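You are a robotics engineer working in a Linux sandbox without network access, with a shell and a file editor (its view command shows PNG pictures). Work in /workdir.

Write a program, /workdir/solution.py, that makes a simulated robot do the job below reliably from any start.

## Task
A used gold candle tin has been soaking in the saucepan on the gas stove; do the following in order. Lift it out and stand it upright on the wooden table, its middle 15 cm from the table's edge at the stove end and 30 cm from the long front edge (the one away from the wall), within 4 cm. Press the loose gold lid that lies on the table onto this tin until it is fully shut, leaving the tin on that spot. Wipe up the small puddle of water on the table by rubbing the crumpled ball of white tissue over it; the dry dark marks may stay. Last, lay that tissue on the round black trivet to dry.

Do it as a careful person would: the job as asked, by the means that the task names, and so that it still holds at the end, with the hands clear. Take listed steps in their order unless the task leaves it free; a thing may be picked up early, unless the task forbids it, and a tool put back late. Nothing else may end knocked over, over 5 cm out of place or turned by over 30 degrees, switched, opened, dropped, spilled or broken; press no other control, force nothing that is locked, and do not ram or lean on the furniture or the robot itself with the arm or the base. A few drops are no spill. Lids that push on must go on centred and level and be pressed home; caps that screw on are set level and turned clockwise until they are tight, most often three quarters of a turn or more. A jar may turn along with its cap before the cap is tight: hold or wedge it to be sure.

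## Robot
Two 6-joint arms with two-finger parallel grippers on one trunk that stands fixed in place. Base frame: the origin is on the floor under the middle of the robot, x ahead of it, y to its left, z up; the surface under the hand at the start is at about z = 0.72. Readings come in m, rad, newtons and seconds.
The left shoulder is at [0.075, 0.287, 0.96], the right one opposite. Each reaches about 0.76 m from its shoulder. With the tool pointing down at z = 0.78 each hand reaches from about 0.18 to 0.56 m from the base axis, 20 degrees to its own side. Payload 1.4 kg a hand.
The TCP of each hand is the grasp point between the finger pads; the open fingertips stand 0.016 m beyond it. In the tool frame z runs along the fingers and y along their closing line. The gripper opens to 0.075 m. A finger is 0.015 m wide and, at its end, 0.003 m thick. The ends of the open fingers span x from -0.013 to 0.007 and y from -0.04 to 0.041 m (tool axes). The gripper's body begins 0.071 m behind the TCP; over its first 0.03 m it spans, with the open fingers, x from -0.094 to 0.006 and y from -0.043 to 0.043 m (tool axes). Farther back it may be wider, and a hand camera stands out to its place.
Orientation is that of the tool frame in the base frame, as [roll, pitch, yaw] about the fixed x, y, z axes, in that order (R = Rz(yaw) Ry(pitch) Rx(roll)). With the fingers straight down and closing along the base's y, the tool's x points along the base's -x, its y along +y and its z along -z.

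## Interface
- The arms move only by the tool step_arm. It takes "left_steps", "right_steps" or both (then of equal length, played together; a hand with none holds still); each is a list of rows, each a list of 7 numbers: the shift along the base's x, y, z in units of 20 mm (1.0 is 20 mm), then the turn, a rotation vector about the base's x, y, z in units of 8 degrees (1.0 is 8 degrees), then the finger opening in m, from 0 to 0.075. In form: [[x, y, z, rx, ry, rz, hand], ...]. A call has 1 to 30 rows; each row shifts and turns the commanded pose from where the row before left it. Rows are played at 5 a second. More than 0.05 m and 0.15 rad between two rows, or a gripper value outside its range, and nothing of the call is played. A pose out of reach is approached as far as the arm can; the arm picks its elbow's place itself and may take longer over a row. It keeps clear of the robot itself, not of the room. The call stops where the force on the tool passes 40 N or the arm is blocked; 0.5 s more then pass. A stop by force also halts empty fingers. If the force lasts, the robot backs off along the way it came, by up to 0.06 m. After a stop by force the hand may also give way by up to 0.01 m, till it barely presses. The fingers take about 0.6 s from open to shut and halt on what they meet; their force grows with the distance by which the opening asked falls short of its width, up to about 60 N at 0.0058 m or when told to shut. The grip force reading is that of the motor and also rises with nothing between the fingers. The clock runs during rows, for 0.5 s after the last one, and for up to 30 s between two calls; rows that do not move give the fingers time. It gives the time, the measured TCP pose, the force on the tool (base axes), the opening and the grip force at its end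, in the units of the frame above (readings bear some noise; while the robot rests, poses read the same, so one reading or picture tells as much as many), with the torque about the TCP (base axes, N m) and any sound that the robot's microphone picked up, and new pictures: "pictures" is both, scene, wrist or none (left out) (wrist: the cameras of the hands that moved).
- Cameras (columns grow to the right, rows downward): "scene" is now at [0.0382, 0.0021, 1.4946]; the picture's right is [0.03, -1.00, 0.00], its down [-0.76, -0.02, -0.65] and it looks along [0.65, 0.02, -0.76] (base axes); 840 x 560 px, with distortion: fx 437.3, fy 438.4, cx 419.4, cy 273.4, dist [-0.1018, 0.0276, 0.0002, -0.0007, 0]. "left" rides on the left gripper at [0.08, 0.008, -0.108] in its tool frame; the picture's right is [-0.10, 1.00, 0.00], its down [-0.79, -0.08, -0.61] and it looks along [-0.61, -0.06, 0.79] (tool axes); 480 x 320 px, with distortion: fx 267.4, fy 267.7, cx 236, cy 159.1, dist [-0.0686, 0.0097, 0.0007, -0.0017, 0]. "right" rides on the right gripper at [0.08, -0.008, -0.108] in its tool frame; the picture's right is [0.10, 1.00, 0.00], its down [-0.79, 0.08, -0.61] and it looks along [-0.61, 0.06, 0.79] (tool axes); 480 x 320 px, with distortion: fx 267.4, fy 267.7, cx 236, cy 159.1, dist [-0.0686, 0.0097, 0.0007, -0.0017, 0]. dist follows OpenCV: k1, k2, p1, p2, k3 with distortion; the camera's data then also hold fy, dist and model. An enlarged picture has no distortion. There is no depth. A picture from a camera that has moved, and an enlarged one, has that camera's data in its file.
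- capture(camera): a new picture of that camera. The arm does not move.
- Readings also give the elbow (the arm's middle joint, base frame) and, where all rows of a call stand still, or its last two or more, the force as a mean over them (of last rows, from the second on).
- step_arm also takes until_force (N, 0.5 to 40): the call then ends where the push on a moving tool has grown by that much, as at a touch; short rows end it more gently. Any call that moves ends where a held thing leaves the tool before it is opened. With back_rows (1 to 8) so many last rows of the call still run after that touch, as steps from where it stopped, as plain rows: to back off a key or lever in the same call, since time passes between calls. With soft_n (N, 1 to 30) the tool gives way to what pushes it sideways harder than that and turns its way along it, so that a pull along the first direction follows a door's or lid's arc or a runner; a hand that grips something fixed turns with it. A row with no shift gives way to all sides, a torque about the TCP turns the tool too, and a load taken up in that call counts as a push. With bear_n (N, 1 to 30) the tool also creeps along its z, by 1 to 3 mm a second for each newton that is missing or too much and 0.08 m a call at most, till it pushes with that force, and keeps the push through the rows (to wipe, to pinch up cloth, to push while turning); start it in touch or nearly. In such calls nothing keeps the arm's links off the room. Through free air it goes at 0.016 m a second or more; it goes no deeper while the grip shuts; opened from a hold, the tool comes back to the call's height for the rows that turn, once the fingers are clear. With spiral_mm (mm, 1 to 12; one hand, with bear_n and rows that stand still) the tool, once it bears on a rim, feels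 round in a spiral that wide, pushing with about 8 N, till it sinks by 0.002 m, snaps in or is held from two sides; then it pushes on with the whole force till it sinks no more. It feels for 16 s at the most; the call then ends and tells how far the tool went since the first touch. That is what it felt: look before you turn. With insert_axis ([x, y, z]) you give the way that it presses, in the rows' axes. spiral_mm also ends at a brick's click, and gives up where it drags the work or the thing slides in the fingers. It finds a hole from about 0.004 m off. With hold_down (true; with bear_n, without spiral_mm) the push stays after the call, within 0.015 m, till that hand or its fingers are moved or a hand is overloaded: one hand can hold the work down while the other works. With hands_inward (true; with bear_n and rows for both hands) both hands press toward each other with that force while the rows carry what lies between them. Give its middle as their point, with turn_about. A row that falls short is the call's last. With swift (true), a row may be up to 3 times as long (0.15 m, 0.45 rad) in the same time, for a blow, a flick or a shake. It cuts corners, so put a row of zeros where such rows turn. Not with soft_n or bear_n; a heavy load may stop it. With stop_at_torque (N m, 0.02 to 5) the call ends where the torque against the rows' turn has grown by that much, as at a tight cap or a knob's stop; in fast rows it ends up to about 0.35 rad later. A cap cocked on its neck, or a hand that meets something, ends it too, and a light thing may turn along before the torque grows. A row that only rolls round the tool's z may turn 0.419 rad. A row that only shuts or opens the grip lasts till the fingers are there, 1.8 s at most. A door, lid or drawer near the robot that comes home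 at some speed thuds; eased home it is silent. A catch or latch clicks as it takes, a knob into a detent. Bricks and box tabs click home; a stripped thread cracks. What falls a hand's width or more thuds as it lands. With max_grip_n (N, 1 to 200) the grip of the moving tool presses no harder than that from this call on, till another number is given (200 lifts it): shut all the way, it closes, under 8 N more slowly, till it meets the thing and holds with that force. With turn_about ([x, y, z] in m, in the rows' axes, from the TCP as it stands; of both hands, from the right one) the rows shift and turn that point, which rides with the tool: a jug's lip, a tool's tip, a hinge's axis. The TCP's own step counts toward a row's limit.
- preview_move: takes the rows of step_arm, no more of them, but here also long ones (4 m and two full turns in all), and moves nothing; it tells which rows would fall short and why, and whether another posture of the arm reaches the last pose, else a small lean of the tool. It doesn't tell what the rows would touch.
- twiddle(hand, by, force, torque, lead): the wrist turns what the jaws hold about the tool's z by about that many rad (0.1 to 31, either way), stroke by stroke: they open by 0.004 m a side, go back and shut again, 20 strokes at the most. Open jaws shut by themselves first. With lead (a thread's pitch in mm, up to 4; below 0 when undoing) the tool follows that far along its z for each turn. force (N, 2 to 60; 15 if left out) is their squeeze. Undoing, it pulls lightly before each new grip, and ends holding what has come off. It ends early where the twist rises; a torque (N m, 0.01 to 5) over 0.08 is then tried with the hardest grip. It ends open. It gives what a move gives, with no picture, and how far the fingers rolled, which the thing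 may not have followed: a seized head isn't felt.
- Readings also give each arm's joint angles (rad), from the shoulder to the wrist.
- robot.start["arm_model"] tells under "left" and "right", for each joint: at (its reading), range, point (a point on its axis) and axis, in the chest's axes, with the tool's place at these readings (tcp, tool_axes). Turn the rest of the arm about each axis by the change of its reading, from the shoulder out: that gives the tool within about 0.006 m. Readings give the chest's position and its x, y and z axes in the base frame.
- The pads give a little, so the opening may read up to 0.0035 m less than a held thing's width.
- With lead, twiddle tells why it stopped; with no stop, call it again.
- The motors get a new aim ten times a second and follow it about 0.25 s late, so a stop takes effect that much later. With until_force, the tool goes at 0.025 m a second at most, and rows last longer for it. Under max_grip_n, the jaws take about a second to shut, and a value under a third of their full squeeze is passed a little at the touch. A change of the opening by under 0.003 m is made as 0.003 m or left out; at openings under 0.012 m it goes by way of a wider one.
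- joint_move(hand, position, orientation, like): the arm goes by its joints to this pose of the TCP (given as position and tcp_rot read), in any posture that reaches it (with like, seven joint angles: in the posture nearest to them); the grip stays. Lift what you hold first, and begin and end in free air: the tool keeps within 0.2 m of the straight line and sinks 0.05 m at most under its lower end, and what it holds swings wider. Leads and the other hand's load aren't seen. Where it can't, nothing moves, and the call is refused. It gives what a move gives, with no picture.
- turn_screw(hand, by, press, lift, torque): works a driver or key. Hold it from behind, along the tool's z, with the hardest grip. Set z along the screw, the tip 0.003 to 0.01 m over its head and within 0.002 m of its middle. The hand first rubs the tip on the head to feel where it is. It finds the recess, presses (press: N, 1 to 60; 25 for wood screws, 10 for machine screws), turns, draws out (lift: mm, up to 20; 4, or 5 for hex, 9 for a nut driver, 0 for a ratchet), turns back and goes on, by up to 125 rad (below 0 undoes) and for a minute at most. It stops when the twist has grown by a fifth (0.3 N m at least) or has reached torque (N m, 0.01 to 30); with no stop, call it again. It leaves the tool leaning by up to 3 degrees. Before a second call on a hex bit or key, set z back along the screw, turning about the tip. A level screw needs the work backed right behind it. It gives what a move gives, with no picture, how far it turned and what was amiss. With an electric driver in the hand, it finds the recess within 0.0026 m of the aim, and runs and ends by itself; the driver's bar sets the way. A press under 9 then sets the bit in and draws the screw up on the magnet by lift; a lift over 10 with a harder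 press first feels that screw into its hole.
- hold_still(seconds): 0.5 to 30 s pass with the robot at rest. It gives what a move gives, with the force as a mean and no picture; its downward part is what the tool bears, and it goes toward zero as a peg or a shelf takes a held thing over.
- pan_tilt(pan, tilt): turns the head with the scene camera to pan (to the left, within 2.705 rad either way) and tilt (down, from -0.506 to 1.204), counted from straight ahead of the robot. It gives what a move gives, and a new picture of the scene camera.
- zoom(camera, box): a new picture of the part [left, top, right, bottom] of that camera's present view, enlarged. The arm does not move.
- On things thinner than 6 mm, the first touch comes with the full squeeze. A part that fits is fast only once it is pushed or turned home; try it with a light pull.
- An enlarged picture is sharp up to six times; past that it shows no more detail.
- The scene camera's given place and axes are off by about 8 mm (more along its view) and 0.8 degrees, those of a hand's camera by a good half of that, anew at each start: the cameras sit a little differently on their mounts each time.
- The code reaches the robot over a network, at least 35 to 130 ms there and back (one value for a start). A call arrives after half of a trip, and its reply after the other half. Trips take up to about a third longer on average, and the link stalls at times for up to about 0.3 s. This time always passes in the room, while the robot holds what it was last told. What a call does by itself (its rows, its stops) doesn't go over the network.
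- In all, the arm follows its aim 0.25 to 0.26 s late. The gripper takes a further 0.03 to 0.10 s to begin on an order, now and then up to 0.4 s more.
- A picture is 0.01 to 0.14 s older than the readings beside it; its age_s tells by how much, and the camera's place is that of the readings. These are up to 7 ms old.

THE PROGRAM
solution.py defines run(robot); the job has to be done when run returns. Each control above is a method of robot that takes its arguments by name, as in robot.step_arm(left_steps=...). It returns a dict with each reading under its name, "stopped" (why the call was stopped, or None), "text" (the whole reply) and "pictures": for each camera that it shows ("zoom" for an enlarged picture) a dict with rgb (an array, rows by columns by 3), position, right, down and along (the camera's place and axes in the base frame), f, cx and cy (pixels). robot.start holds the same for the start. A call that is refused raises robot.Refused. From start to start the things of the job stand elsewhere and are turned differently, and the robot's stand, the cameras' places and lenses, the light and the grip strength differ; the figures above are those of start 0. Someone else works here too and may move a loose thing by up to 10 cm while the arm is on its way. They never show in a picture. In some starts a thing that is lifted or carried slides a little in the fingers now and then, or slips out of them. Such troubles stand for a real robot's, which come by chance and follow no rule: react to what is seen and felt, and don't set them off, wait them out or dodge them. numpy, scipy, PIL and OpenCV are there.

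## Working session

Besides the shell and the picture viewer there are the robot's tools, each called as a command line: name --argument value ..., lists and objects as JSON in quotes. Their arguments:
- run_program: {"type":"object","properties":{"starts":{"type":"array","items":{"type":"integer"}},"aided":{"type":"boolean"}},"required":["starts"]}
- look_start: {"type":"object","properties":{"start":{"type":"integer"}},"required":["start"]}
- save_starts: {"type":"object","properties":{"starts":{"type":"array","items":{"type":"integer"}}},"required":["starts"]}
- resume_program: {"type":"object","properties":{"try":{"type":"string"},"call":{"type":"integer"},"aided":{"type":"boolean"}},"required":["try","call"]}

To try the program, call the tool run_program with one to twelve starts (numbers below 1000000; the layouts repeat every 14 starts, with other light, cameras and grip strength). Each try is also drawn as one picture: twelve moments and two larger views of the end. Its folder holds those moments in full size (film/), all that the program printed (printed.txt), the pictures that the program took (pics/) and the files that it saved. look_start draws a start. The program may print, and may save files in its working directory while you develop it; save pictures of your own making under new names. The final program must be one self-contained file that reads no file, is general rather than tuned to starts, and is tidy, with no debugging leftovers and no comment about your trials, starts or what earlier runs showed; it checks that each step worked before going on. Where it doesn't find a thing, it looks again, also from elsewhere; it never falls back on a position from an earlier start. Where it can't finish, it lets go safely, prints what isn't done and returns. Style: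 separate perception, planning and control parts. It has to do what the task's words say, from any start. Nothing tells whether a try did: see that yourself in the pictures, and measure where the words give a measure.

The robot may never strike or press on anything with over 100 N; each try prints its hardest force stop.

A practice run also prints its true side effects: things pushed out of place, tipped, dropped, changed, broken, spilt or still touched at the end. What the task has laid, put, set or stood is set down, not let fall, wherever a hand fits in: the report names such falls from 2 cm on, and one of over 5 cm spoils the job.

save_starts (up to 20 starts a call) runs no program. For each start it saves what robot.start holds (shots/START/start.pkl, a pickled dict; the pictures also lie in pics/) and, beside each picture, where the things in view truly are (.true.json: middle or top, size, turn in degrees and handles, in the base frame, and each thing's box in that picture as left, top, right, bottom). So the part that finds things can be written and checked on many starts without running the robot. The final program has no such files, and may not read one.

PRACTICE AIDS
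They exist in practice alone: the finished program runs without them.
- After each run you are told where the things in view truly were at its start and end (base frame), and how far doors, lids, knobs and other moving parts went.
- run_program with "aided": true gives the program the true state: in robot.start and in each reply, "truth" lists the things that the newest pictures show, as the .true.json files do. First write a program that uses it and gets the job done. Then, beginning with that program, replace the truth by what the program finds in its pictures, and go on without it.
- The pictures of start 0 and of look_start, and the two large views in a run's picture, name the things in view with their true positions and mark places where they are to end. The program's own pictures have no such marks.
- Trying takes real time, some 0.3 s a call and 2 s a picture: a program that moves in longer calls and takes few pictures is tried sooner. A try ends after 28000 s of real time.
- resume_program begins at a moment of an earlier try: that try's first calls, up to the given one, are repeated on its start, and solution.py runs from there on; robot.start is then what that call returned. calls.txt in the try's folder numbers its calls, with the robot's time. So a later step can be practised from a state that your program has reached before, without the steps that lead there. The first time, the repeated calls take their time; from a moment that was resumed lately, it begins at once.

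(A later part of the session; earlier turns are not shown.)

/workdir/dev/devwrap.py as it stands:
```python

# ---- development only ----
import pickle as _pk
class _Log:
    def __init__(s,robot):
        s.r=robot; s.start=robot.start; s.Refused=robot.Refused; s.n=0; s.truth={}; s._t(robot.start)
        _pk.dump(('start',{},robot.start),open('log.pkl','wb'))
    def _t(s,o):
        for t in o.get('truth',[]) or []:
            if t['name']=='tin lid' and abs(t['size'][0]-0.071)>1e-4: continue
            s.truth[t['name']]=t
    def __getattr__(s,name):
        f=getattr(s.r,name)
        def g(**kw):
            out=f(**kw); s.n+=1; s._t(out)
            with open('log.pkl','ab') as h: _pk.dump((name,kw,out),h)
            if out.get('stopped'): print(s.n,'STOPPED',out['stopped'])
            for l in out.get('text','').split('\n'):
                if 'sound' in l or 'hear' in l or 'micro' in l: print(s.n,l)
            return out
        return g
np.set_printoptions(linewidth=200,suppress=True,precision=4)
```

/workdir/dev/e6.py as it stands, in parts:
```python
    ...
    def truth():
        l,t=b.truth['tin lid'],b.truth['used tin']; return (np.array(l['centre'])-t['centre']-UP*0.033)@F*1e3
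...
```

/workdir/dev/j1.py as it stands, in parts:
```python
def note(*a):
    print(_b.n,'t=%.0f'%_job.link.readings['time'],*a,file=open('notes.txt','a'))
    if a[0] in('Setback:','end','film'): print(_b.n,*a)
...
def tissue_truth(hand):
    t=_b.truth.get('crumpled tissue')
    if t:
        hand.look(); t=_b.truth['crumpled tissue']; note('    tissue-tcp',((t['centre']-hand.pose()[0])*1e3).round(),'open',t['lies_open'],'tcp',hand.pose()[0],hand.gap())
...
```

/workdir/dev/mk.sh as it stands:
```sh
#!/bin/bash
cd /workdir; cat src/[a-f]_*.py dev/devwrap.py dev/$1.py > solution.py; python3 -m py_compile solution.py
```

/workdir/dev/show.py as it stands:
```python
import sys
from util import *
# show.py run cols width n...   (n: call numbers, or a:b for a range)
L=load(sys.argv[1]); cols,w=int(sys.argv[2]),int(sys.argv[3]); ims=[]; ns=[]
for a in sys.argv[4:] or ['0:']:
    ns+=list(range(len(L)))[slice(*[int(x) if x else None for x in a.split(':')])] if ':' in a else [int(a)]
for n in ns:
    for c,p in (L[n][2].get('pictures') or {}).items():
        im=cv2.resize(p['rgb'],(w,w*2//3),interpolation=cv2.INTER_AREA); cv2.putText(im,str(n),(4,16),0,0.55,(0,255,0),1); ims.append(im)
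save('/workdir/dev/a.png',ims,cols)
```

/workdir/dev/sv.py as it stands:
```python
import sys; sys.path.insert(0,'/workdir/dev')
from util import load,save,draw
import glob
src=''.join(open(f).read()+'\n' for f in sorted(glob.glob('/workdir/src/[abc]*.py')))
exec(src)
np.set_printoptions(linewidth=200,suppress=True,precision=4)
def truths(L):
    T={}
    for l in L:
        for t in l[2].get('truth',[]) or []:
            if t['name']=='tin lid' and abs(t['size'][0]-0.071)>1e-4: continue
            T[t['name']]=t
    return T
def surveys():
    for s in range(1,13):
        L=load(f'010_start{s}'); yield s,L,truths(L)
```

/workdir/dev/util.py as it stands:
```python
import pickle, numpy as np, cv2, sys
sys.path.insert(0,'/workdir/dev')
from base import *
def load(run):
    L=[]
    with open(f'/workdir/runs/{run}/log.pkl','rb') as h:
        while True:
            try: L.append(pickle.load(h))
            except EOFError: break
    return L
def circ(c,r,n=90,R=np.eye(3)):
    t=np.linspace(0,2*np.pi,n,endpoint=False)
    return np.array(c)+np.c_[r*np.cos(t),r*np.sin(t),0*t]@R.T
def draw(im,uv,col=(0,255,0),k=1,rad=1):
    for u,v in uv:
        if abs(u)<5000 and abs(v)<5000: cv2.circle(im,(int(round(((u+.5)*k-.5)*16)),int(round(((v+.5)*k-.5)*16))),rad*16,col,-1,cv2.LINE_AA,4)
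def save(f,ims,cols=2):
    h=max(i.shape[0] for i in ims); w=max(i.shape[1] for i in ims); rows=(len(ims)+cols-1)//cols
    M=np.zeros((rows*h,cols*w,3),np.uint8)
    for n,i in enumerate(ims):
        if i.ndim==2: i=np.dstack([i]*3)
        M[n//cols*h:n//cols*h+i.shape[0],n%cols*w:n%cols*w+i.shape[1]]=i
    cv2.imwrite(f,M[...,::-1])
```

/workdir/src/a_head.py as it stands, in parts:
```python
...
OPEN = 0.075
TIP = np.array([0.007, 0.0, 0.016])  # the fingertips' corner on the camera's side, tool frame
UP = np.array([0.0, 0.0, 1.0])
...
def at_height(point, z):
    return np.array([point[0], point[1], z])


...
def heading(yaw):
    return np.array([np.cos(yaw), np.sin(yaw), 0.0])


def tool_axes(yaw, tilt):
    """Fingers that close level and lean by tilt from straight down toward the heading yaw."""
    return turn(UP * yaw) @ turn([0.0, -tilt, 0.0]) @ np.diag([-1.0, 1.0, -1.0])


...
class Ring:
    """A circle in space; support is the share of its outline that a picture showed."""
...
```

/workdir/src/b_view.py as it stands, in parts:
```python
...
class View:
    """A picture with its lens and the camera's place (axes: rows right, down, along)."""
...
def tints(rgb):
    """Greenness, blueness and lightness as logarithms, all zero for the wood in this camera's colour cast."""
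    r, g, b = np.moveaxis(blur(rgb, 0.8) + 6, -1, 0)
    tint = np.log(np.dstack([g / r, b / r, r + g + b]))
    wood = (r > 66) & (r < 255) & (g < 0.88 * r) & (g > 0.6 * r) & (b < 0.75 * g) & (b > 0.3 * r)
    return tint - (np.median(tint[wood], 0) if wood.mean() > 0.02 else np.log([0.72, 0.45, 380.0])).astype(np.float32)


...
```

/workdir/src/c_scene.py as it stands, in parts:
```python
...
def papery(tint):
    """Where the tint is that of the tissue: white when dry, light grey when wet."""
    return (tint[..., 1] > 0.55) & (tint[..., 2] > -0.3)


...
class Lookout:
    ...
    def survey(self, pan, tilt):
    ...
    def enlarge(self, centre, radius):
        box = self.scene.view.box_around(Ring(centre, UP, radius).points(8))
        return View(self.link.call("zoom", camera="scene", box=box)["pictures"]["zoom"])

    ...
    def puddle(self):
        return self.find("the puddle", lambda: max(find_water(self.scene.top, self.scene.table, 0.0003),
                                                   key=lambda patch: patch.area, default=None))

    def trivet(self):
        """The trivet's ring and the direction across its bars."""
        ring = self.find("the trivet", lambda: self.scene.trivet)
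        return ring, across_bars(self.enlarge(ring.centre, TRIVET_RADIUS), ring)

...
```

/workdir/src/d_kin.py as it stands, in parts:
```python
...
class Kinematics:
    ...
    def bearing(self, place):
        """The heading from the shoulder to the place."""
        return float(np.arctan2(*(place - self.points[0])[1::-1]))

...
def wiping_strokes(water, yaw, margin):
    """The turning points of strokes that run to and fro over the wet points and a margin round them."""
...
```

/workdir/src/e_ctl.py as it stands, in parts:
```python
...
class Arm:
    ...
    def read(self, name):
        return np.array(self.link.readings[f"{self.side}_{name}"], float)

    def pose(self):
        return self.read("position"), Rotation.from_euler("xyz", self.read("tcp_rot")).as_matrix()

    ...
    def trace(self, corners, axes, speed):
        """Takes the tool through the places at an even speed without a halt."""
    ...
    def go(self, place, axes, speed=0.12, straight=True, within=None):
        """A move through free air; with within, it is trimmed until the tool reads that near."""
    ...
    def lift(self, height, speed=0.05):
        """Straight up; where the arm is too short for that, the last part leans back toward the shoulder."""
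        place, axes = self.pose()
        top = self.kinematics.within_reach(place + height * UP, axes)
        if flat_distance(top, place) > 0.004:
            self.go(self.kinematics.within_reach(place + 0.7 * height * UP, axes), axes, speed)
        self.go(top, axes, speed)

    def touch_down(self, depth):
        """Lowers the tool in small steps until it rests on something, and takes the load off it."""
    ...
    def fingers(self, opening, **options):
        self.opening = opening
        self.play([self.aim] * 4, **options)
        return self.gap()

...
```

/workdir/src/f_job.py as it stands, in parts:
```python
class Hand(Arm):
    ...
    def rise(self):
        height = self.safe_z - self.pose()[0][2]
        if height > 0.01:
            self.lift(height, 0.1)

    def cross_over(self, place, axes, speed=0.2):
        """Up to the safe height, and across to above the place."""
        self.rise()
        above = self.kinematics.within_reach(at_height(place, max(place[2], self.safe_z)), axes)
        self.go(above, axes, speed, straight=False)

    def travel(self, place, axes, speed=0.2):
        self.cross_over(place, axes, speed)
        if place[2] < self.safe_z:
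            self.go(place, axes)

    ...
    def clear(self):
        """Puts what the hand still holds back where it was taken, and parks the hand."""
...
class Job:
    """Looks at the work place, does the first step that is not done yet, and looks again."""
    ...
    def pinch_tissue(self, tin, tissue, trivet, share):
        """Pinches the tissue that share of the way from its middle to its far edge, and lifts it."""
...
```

View /workdir/dev/b.png

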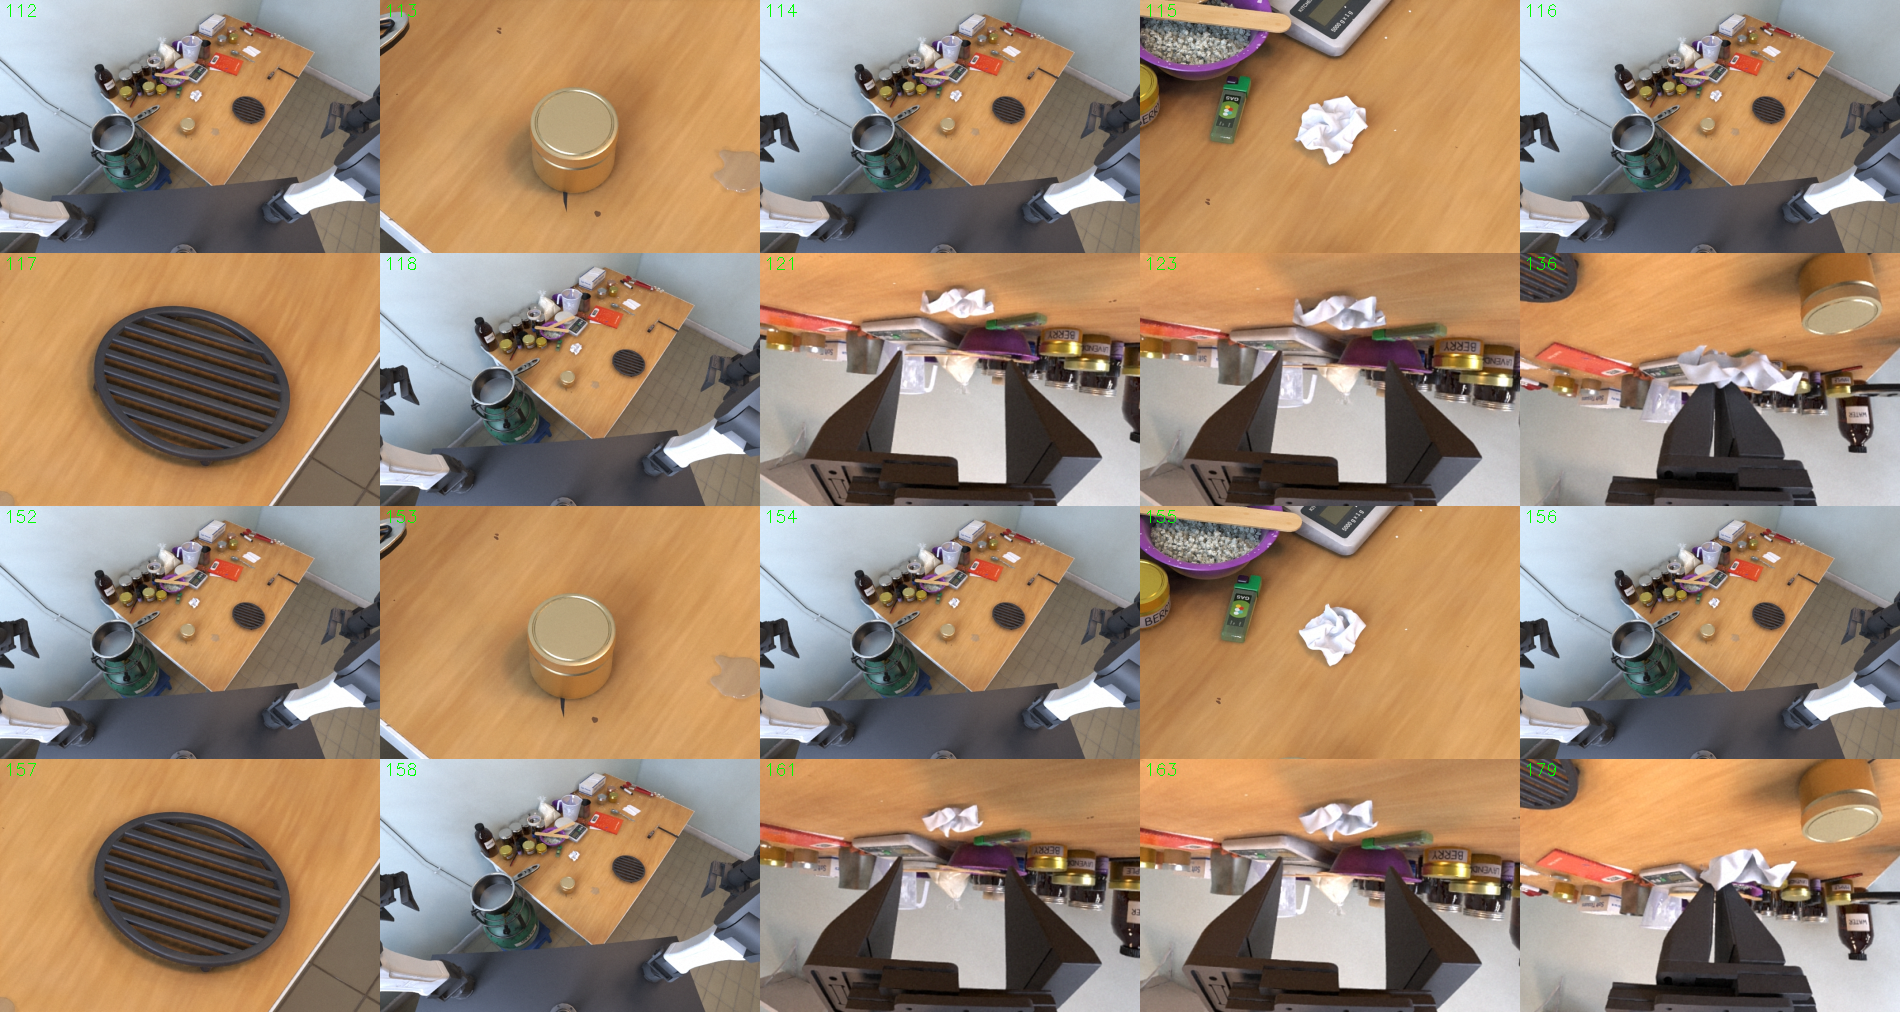

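View /workdir/dev/a.png

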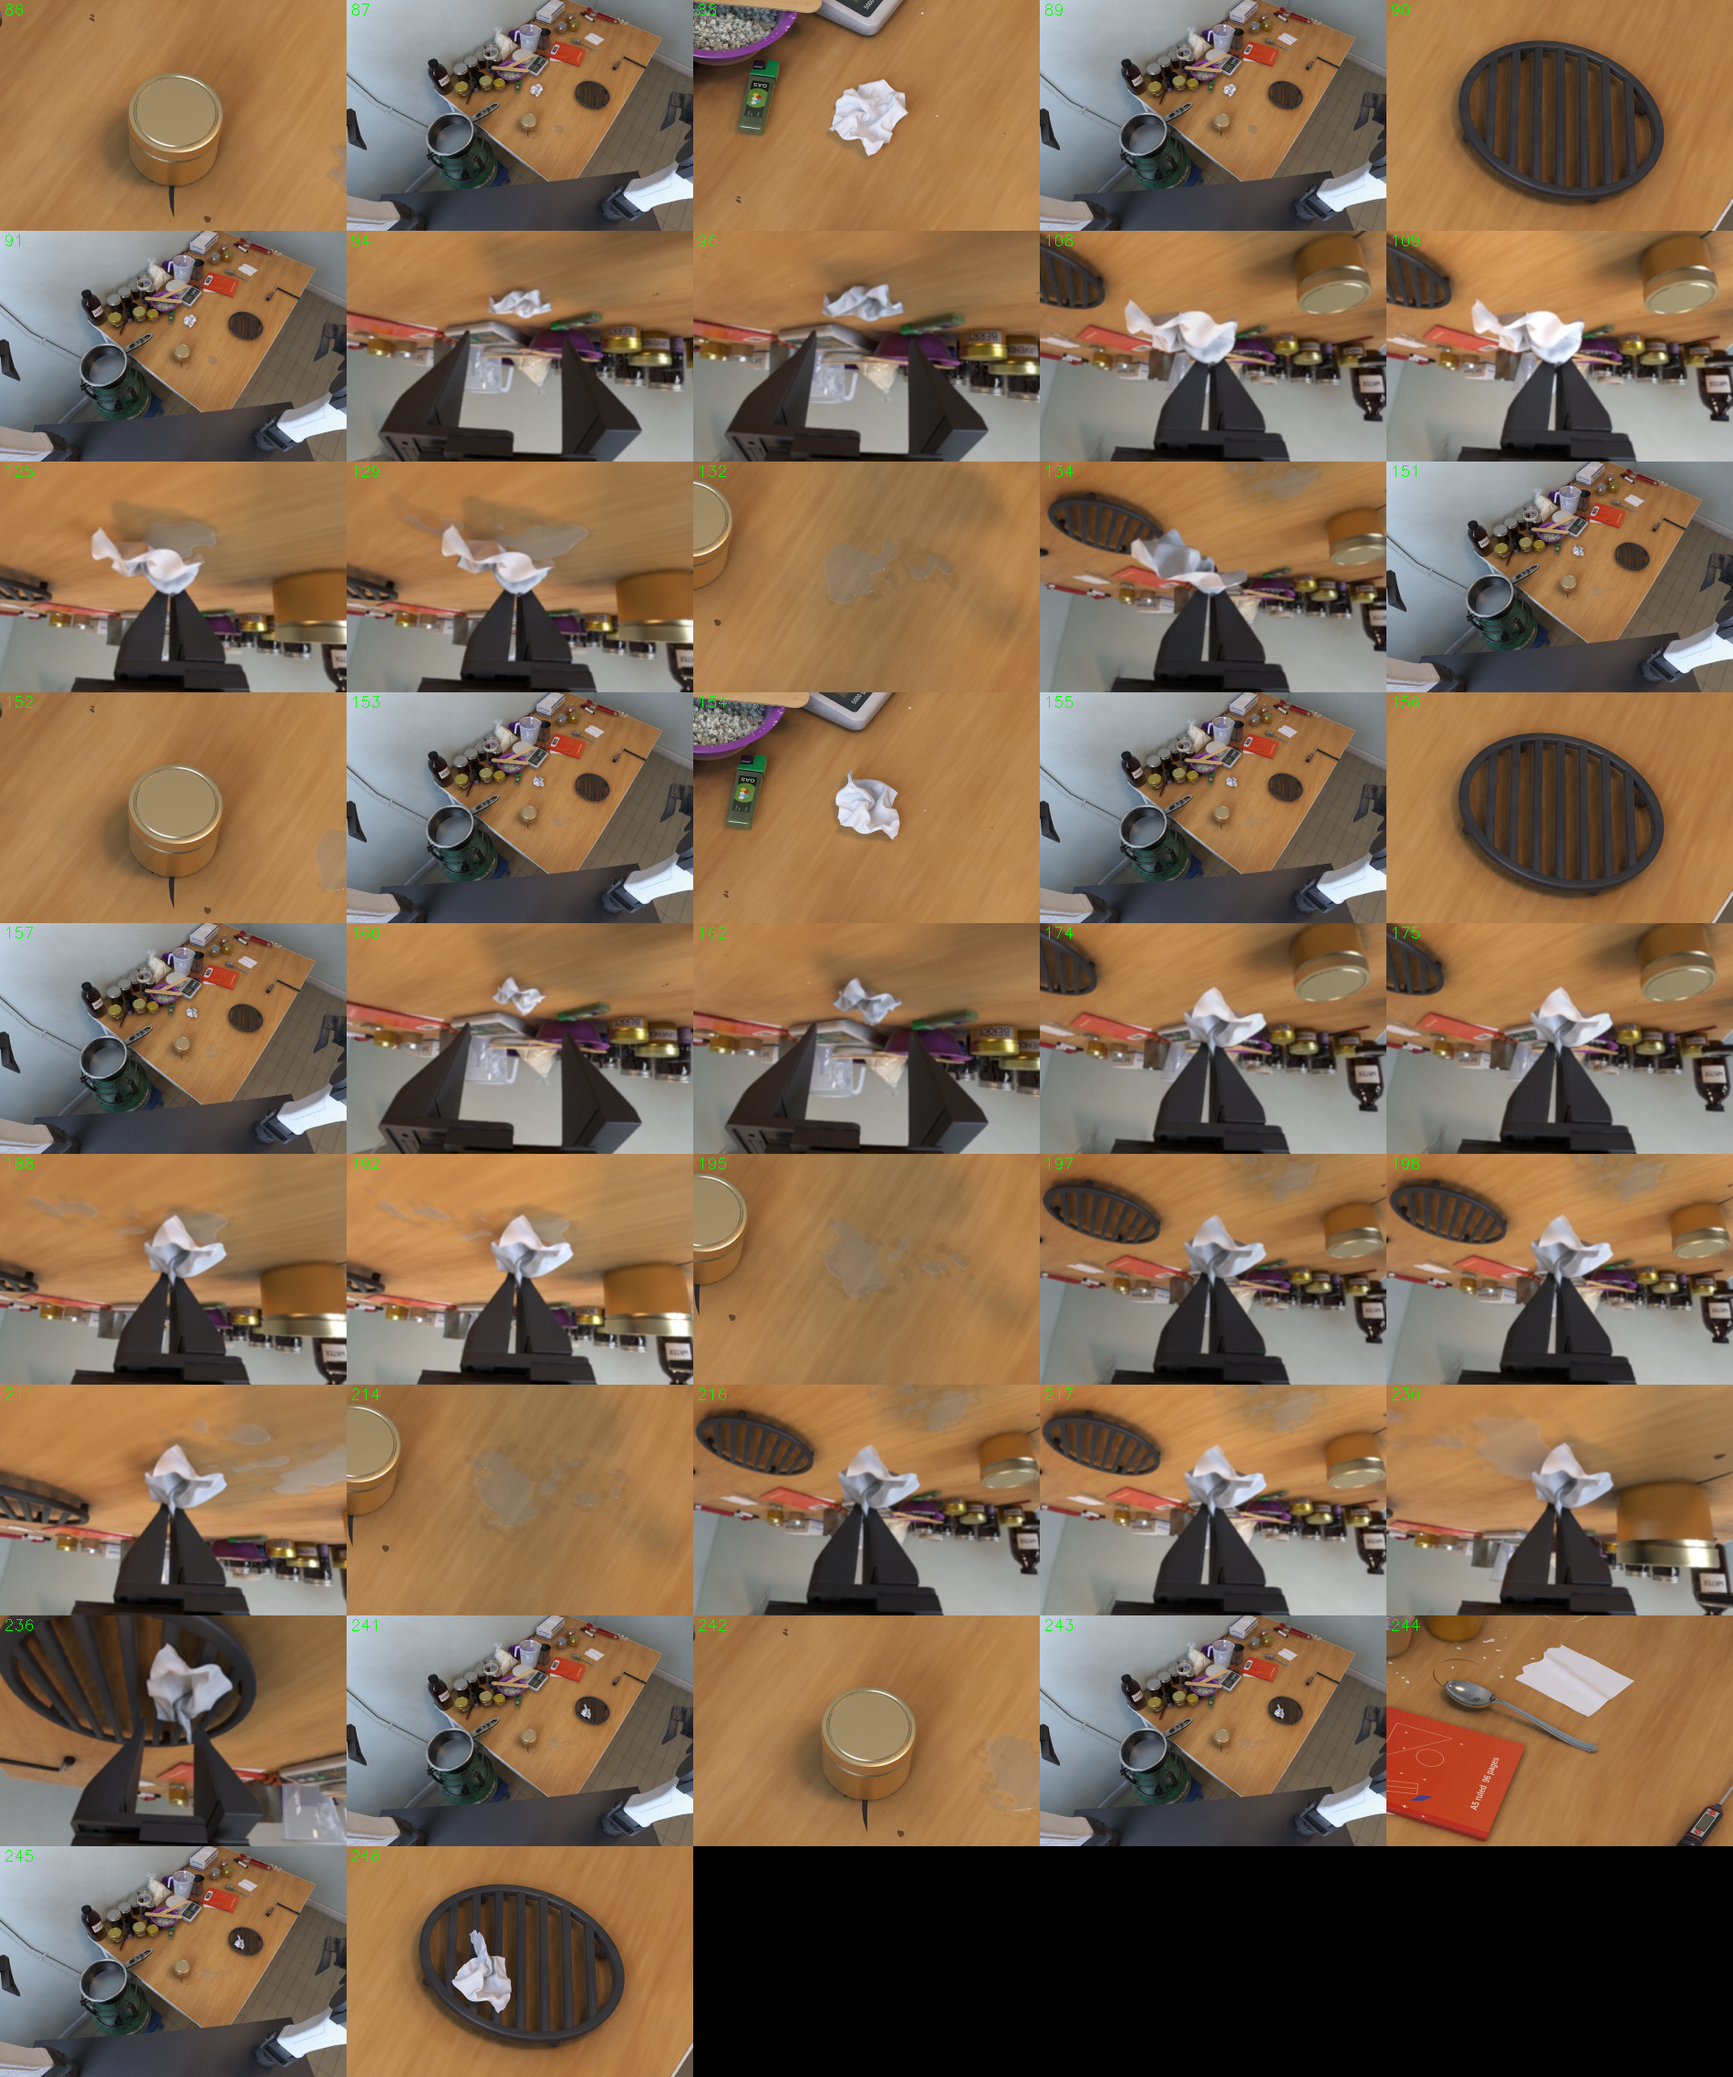

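```bash
cd /workdir/dev && cat > t3.py <<'E'
from sv import *
ims=[]
for r,ns in (('025_start29',(136,179)),('025_start32',(108,134,197,241,246)),('022_start0',(0,))):
    L=load(r)
    for n in ns:
        p=list(L[n][2]['pictures'].values())[0]; t=tints(View(p).rgb); im=cv2.resize(p['rgb'],(480,320)); 
        m=np.dstack([np.clip(t[...,1]/1.1,0,1),np.clip(t[...,2]+0.8,0,1.6)/1.6,papery(t)])*255
        ims+=[im,cv2.resize(m.astype(np.uint8),(480,320))]
        if n==136: print(t[150,250],t[160,300],p['rgb'][150,250])
save('a.png',ims,4)
E
python3 t3.py
```

```text
[0.336  0.8775 0.4054] [0.3347 0.8823 0.2363] [223 222 241]
```

View /workdir/dev/a.png

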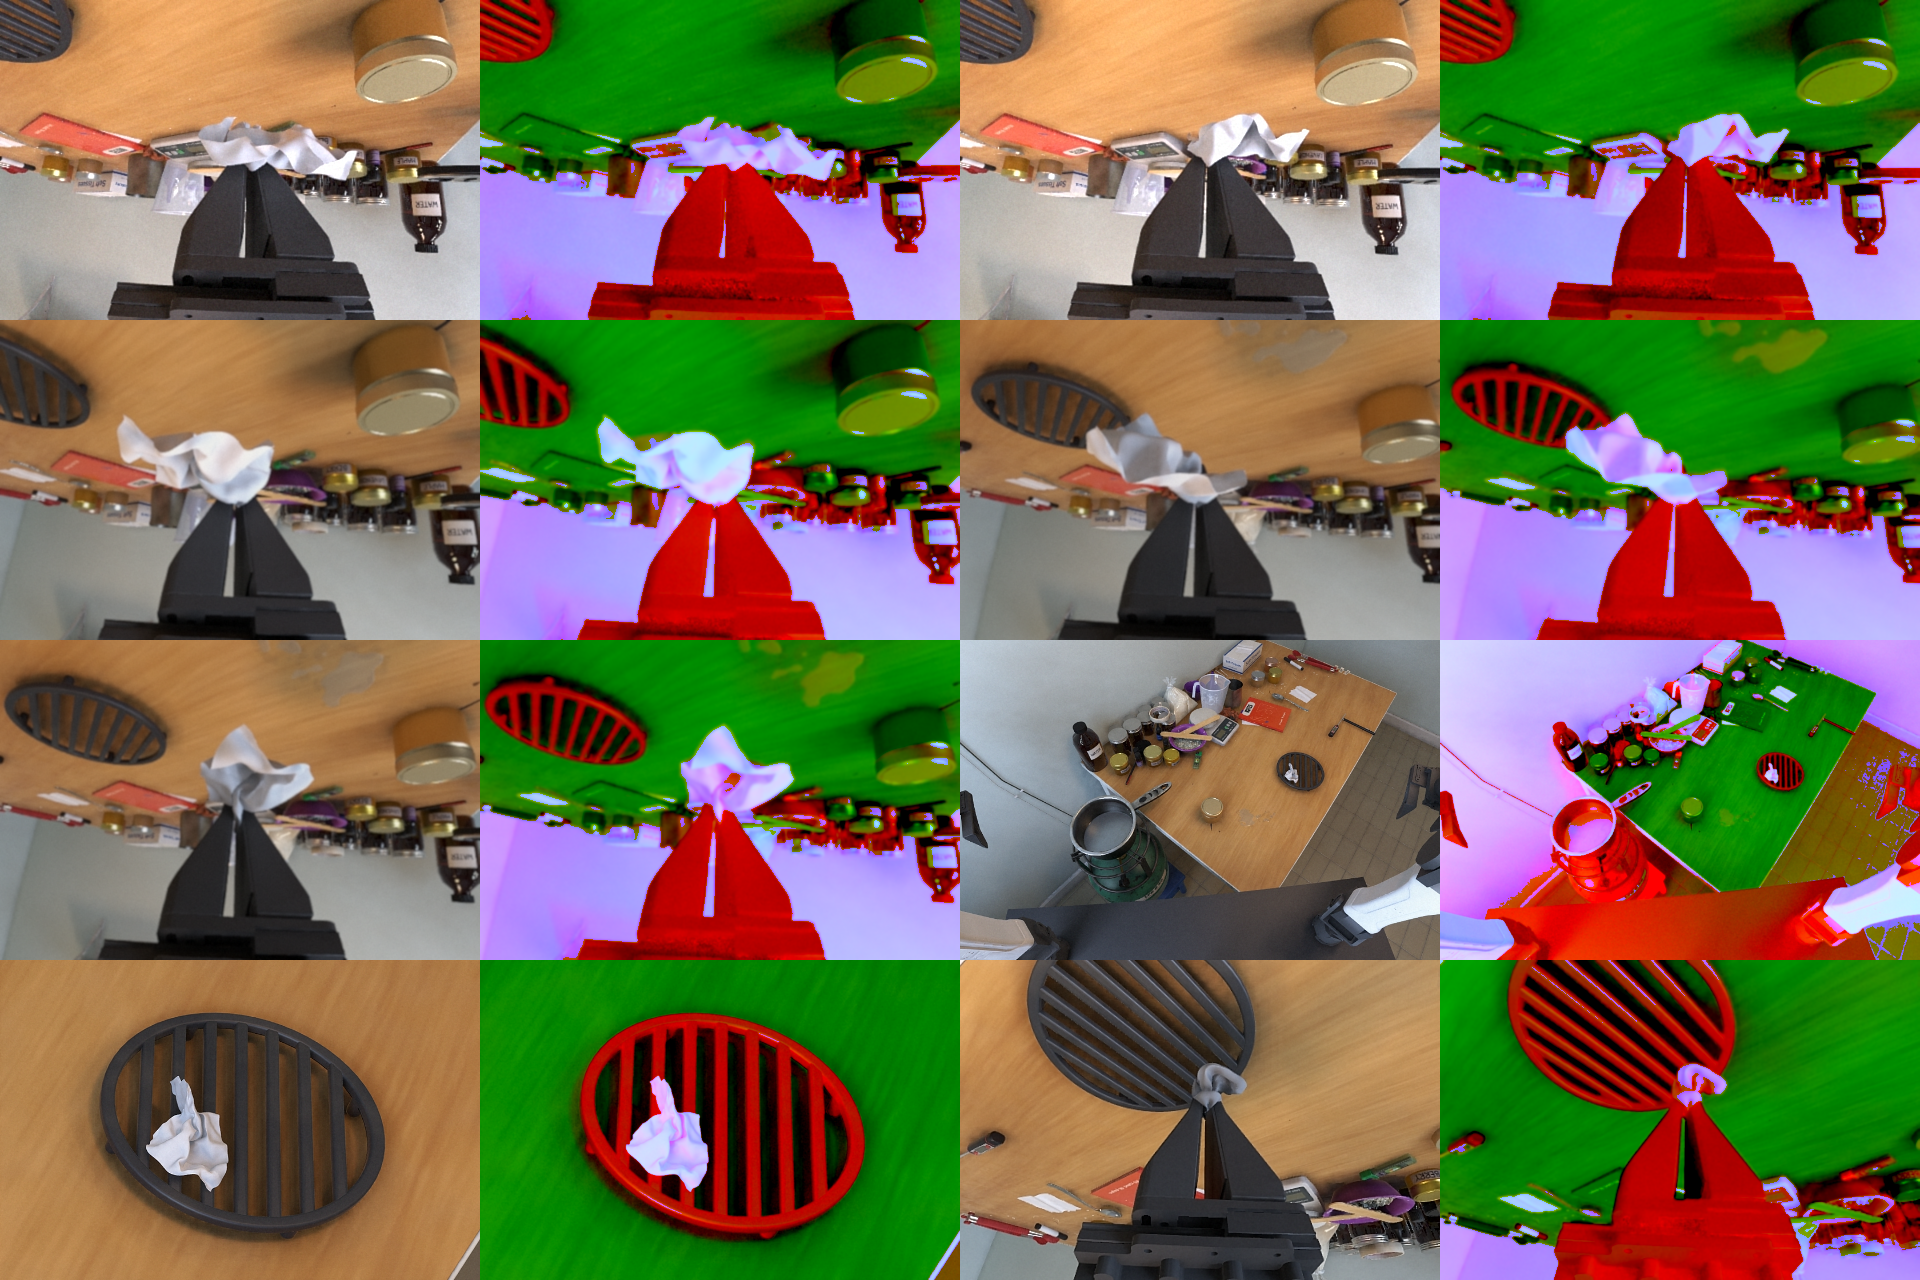

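```bash
cd /workdir && cat > dev/j2.py <<'E'
exec(open('/workdir/dev/j1.py').read())
import os
def run(robot):
    global _b,_job
    _b=_Log(robot); job=_job=Job(_b); start=int(os.getcwd().split('start')[-1]) if 'start' in os.getcwd() else -1
    print(os.getcwd())
    hand=job.right; job.left.clear(); hand.clear(); lo=job.lookout; lo.survey(*lo.HEAD_POSES[0]); r=np.radians
    tissue=lo.tissue(lo.scene.table.spot); water=lo.puddle(); trivet,across=lo.trivet()
    hand.offset=at_height(np.array(_b.truth['crumpled tissue']['centre'])-tissue.centre,-0.006)
    tin=Ring(lo.scene.table.spot+0.056*UP,UP,0.036)
    variant=int(abs(robot.start['right_position'][0])*1e4)
    print('key',variant)
    job.pinch_tissue(tin,tissue,trivet,-0.85)
    yaw=hand.kinematics.bearing(water.centre); H=heading(yaw); S=heading(yaw+np.pi/2); W=water.centre+hand.offset
    def film(tag):
        hand.rise(); hand.go(at_height(water.centre + 0.14 * heading(yaw - 1.05), hand.safe_z), hand.pose()[1]); f=lo.film(water.centre,0.08); note('film',tag,round(f.area*1e4,1)); tissue_truth(hand); return f
    def peek(): lo.enlarge(water.centre,0.08); tissue_truth(hand)
    axes=tool_axes(yaw,r(10)); T=axes@TIP
    if variant==KEY:
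        hand.cross_over(W-0.05*H-T,axes,0.15); peek()
        hand.go(W-0.04*H-T+0.04*UP,axes,0.08); hand.go(W-0.027*H-T+0.008*UP,axes,0.03); peek(); hand.touch_down(0.03); z=hand.pose()[0][2]+0.002; peek()
        hand.trace([at_height(W-0.027*H-T+0.007*heading(a),z) for a in np.arange(0,6*np.pi,np.pi/6)],axes,0.012); peek()
        hand.trace([at_height(W-0.015*H-T+0.02*heading(a),z) for a in np.arange(0,6*np.pi,np.pi/6)],axes,0.03); peek()
    else:
        axes=tool_axes(yaw,r(30)); T=axes@TIP
        hand.cross_over(W-0.03*H-T,axes,0.15); peek()
        hand.go(W-0.03*H-T+0.006*UP,axes,0.06); hand.fingers(0.022); hand.lift(0.03); peek()
        axes=tool_axes(yaw,r(4)); T=axes@TIP
        c=at_height(np.array(_b.truth['crumpled tissue']['centre']),W[2])
        hand.go(c-T+0.03*UP,axes); hand.go(c-T+0.008*UP,axes,0.04); hand.touch_down(0.03); z=hand.pose()[0][2]; peek()
        hand.trace([at_height(W-T+0.008*heading(a),z-0.001) for a in np.arange(0,6*np.pi,np.pi/6)],axes,0.015); peek()
        hand.trace([at_height(W-T+0.02*heading(a),z-0.001) for a in np.arange(0,6*np.pi,np.pi/6)],axes,0.03); peek()
        hand.lift(0.03); hand.fingers(OPEN); peek()
        c=at_height(np.array(_b.truth['crumpled tissue']['centre']),W[2])-0.02*H
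        hand.go(c-T+0.03*UP,axes); hand.go(c-T+0.008*UP,axes,0.04); hand.touch_down(0.03); z=hand.pose()[0][2]+0.002; hand.fingers(0.0,max_grip_n=15)
    for k in range(2):
        f=film(k)
        if k==1 or f.area<1e-4: break
        pts=wiping_strokes(f.points,yaw,0.008)+hand.offset-T; pts[:,2]=z
        hand.travel(pts[0]+0.004*UP,axes); hand.trace(pts,axes,0.06); peek()
E
python3 - <<'E'
import sys; sys.path.insert(0,'/workdir/dev')
from util import load
k=int(abs(load('025_start32')[0][2]['right_position'][0])*1e4); print(k)
open('/workdir/dev/j2.py','a').write(f'KEY={k}\n')
E
dev/mk.sh j2
```

```text
2989
```

run_program --starts '[32,18]' --aided true

```text
start 32: the program ran to its end; ended at 119 s after 62 calls; force stops 0; side effects: tissue wad is still touched; picture: runs/026_start32/film.png
truly, at the start (base frame, m): used tin middle [0.389, 0.233, 0.775], turned -45.0 degrees; table middle top [0.601, -0.177, 0.72], turned -45.0 degrees; crumpled tissue middle [0.658, -0.157, 0.729], its own corners [[0.613, -0.15, 0.726], [0.663, -0.19, 0.72], [0.699, -0.158, 0.72], [0.656, -0.124, 0.721]], 61% lying open; trivet top [0.6, -0.442, 0.738], turned -18.0 degrees; saucepan middle [0.431, 0.176, 0.785], turned -57.0 degrees; gas knob middle [0.272, 0.213, 0.644], turned to -0.0 degrees (shut 0.0, open -120.0); tin lid middle [0.58, -0.042, 0.726], turned -45.0 degrees
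truly, at the end (base frame, m): used tin middle [0.389, 0.233, 0.775], turned -45.0 degrees; table middle top [0.601, -0.177, 0.72], turned -45.0 degrees; crumpled tissue middle [0.518, -0.324, 0.815], its own corners [[0.512, -0.326, 0.842], [0.511, -0.323, 0.8], [0.527, -0.332, 0.784], [0.518, -0.31, 0.829]], 15% lying open; trivet top [0.6, -0.442, 0.738], turned -18.0 degrees; trivet middle [0.6, -0.442, 0.729], turned -18.0 degrees; tin lid middle [0.58, -0.042, 0.726], turned -45.0 degrees; lighter middle [0.69, -0.062, 0.726], turned -15.0 degrees; saucepan middle [0.431, 0.176, 0.785], turned -57.0 degrees; scale power button middle [0.842, -0.195, 0.744], slid to -0.0 (shut 0.0, open 0.001); scale light button middle [0.869, -0.216, 0.744], slid to -0.0 (shut 0.0, open 0.001); plastic bowl middle [0.78, -0.033, 0.742], turned -45.0 degrees; wooden stick middle [0.783, -0.025, 0.765], turned -103.0 degrees; wooden stick middle [0.835, -0.08, 0.765], turned -63.0 degrees; tin lid middle [0.701, 0.035, 0.751], turned -43.0 degrees; candle tin middle [0.701, 0.035, 0.738], turned -43.0 degrees; gas knob middle [0.272, 0.213, 0.644], turned to -0.0 degrees (shut 0.0, open -120.0)
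truly, parts that move: gas knob turns from 0 (shut) to -120 (open) degrees: -0 at the start, -0 to -0 on the way, -0 at the end; scale power button slides from 0 (shut) to 1 (open) mm: -0 at the start, -0 to -0 on the way, -0 at the end; scale light button slides from 0 (shut) to 1 (open) mm: -0 at the start, -0 to -0 on the way, -0 at the end
/workdir/runs/026_start32
key 2989
50 film 0 7.6
61 film 1 13.1

start 18: the program ran to its end; ended at 140 s after 75 calls; force stops 0; side effects: tissue wad is still touched; picture: runs/026_start18/film.png
truly, at the start (base frame, m): used tin middle [0.389, 0.234, 0.775], turned -45.0 degrees; table middle top [0.601, -0.177, 0.72], turned -45.0 degrees; crumpled tissue middle [0.658, -0.156, 0.729], its own corners [[0.613, -0.15, 0.726], [0.663, -0.19, 0.72], [0.699, -0.158, 0.72], [0.656, -0.124, 0.721]], 61% lying open; trivet top [0.601, -0.442, 0.738], turned -17.0 degrees; saucepan middle [0.431, 0.176, 0.785], turned -57.0 degrees; gas knob middle [0.272, 0.213, 0.644], turned to -0.0 degrees (shut 0.0, open -120.0); tin lid middle [0.58, -0.042, 0.726], turned -45.0 degrees; pen cap middle [0.623, 0.198, 0.724], turned -108.0 degrees; bottle cap middle [0.691, 0.158, 0.772], turned -37.0 degrees; tin lid middle [0.677, 0.226, 0.769], turned -47.0 degrees; tin lid middle [0.704, 0.104, 0.769], turned -51.0 degrees; fineliner pen middle [0.66, 0.188, 0.724], turned -108.0 degrees; oil bottle middle [0.691, 0.158, 0.749], turned -37.0 degrees; candle tin middle [0.677, 0.226, 0.747], turned -47.0 degrees; tin lid middle [0.701, 0.036, 0.751], turned -43.0 degrees; bottle cap middle [0.716, 0.165, 0.772], turned 75.0 degrees
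truly, at the end (base frame, m): used tin middle [0.389, 0.234, 0.775], turned -45.0 degrees; table middle top [0.601, -0.177, 0.72], turned -45.0 degrees; crumpled tissue middle [0.519, -0.309, 0.836], its own corners [[0.512, -0.307, 0.834], [0.504, -0.31, 0.833], [0.536, -0.322, 0.827], [0.528, -0.297, 0.84]], 11% lying open; trivet top [0.601, -0.442, 0.738], turned -17.0 degrees; trivet middle [0.601, -0.442, 0.729], turned -17.0 degrees; tin lid middle [0.58, -0.042, 0.726], turned -45.0 degrees; lighter middle [0.69, -0.062, 0.726], turned -15.0 degrees; saucepan middle [0.431, 0.176, 0.785], turned -57.0 degrees; scale power button middle [0.842, -0.195, 0.744], slid to -0.0 (shut 0.0, open 0.001); scale tare button middle [0.855, -0.205, 0.744], slid to -0.0 (shut 0.0, open 0.001); scale light button middle [0.869, -0.216, 0.744], slid to -0.0 (shut 0.0, open 0.001); plastic bowl middle [0.78, -0.033, 0.742], turned -45.0 degrees; wooden stick middle [0.783, -0.025, 0.765], turned -103.0 degrees; tin lid middle [0.701, 0.036, 0.751], turned -43.0 degrees; wooden stick middle [0.835, -0.08, 0.765], turned -63.0 degrees; candle tin middle [0.701, 0.036, 0.738], turned -43.0 degrees
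truly, parts that move: gas knob turns from 0 (shut) to -120 (open) degrees: -0 at the start, -0 to -0 on the way, -0 at the end; scale power button slides from 0 (shut) to 1 (open) mm: -0 at the start, -0 to -0 on the way, -0 at the end; scale tare button slides from 0 (shut) to 1 (open) mm: -0 at the start, -0 to -0 on the way, -0 at the end; scale light button slides from 0 (shut) to 1 (open) mm: -0 at the start, -0 to -0 on the way, -0 at the end
/workdir/runs/026_start18
key 3027
63 film 0 12.8
74 film 1 10.1
```

```bash
cd /workdir; for s in 32 18; do echo == $s; cut -c1-150 runs/026_start$s/notes.txt; done; cd dev; python3 show.py 026_start32 6 320 20:;  cp a.png b.png; python3 show.py 026_start18 6 320 20:; python3 -c "
import cv2,numpy as np; cv2.imwrite('a.png',np.vstack([cv2.imread('b.png'),cv2.imread('a.png')]))"
```

```text
== 32
8 t=15 plan [36.     13.7786] beyond -0.027060608047275402 offset [ 0.013  -0.0004 -0.006 ]
11 t=23   tissue seen [13.2  6.1]
13 t=25   tissue seen [14.  -1.7]
23 t=42   pinched [ 0.6342 -0.1585  0.7326] [ 7.2  1.5 -8.5] 0.0019
27 t=47     tissue-tcp [ 29.  -8. -26.] open 0.39 tcp [ 0.3775 -0.2337  0.8472] 0.0019
31 t=52     tissue-tcp [ 27. -17. -12.] open 0.47 tcp [ 0.4039 -0.2309  0.7395] 0.0019
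38 t=58     tissue-tcp [ 26. -18.  -8.] open 0.46 tcp [ 0.4037 -0.231   0.7349] 0.0019
42 t=71     tissue-tcp [ 28. -12. -10.] open 0.42 tcp [ 0.4063 -0.2356  0.7384] 0.0019
47 t=86     tissue-tcp [ 33.   1. -11.] open 0.47 tcp [ 0.4286 -0.2395  0.7379] 0.0019
50 t=91 film 0 7.6
51 t=91     tissue-tcp [ 26.   7. -36.] open 0.22 tcp [ 0.5025 -0.3309  0.8459] 0.0019
58 t=115     tissue-tcp [  8.   1. -13.] open 0.22 tcp [ 0.5049 -0.2741  0.7377] 0.0019
61 t=119 film 1 13.1
62 t=119     tissue-tcp [ 16.   4. -31.] open 0.15 tcp [ 0.5025 -0.3294  0.8455] 0.0019
== 18
8 t=15 plan [36.     15.4233] beyond -0.0265136495704217 offset [ 0.0203 -0.0153 -0.006 ]
11 t=23   tissue seen [-6.5 -2.2]
13 t=24   tissue seen [-4.5 -0.8]
23 t=42   pinched [ 0.632  -0.1642  0.7329] [ 2.4  2.7 -8.2] 0.0016
27 t=47     tissue-tcp [ 32.  -1. -34.] open 0.24 tcp [ 0.3963 -0.2337  0.8475] 0.0016
32 t=54     tissue-tcp [ 27.   9. -34.] open 0.32 tcp [ 0.3967 -0.2374  0.7664] 0.0216
40 t=62     tissue-tcp [ -6.   7. -12.] open 0.37 tcp [ 0.4294 -0.229   0.7374] 0.0216
44 t=75     tissue-tcp [-25.   3. -11.] open 0.36 tcp [ 0.4392 -0.2307  0.7373] 0.0216
49 t=90     tissue-tcp [-50. -14. -13.] open 0.31 tcp [ 0.4491 -0.238   0.7386] 0.0216
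53 t=94     tissue-tcp [-50. -13. -46.] open 0.31 tcp [ 0.4488 -0.2389  0.7719] 0.075
63 t=112 film 0 12.8
64 t=112     tissue-tcp [15.  3. -9.] open 0.12 tcp [ 0.5037 -0.3142  0.8463] 0.0028
71 t=136     tissue-tcp [15.  3. -9.] open 0.11 tcp [ 0.489  -0.2668  0.7382] 0.0028
74 t=140 film 1 10.1
75 t=140     tissue-tcp [ 16.   2. -10.] open 0.11 tcp [ 0.5031 -0.3112  0.8462] 0.0028
```

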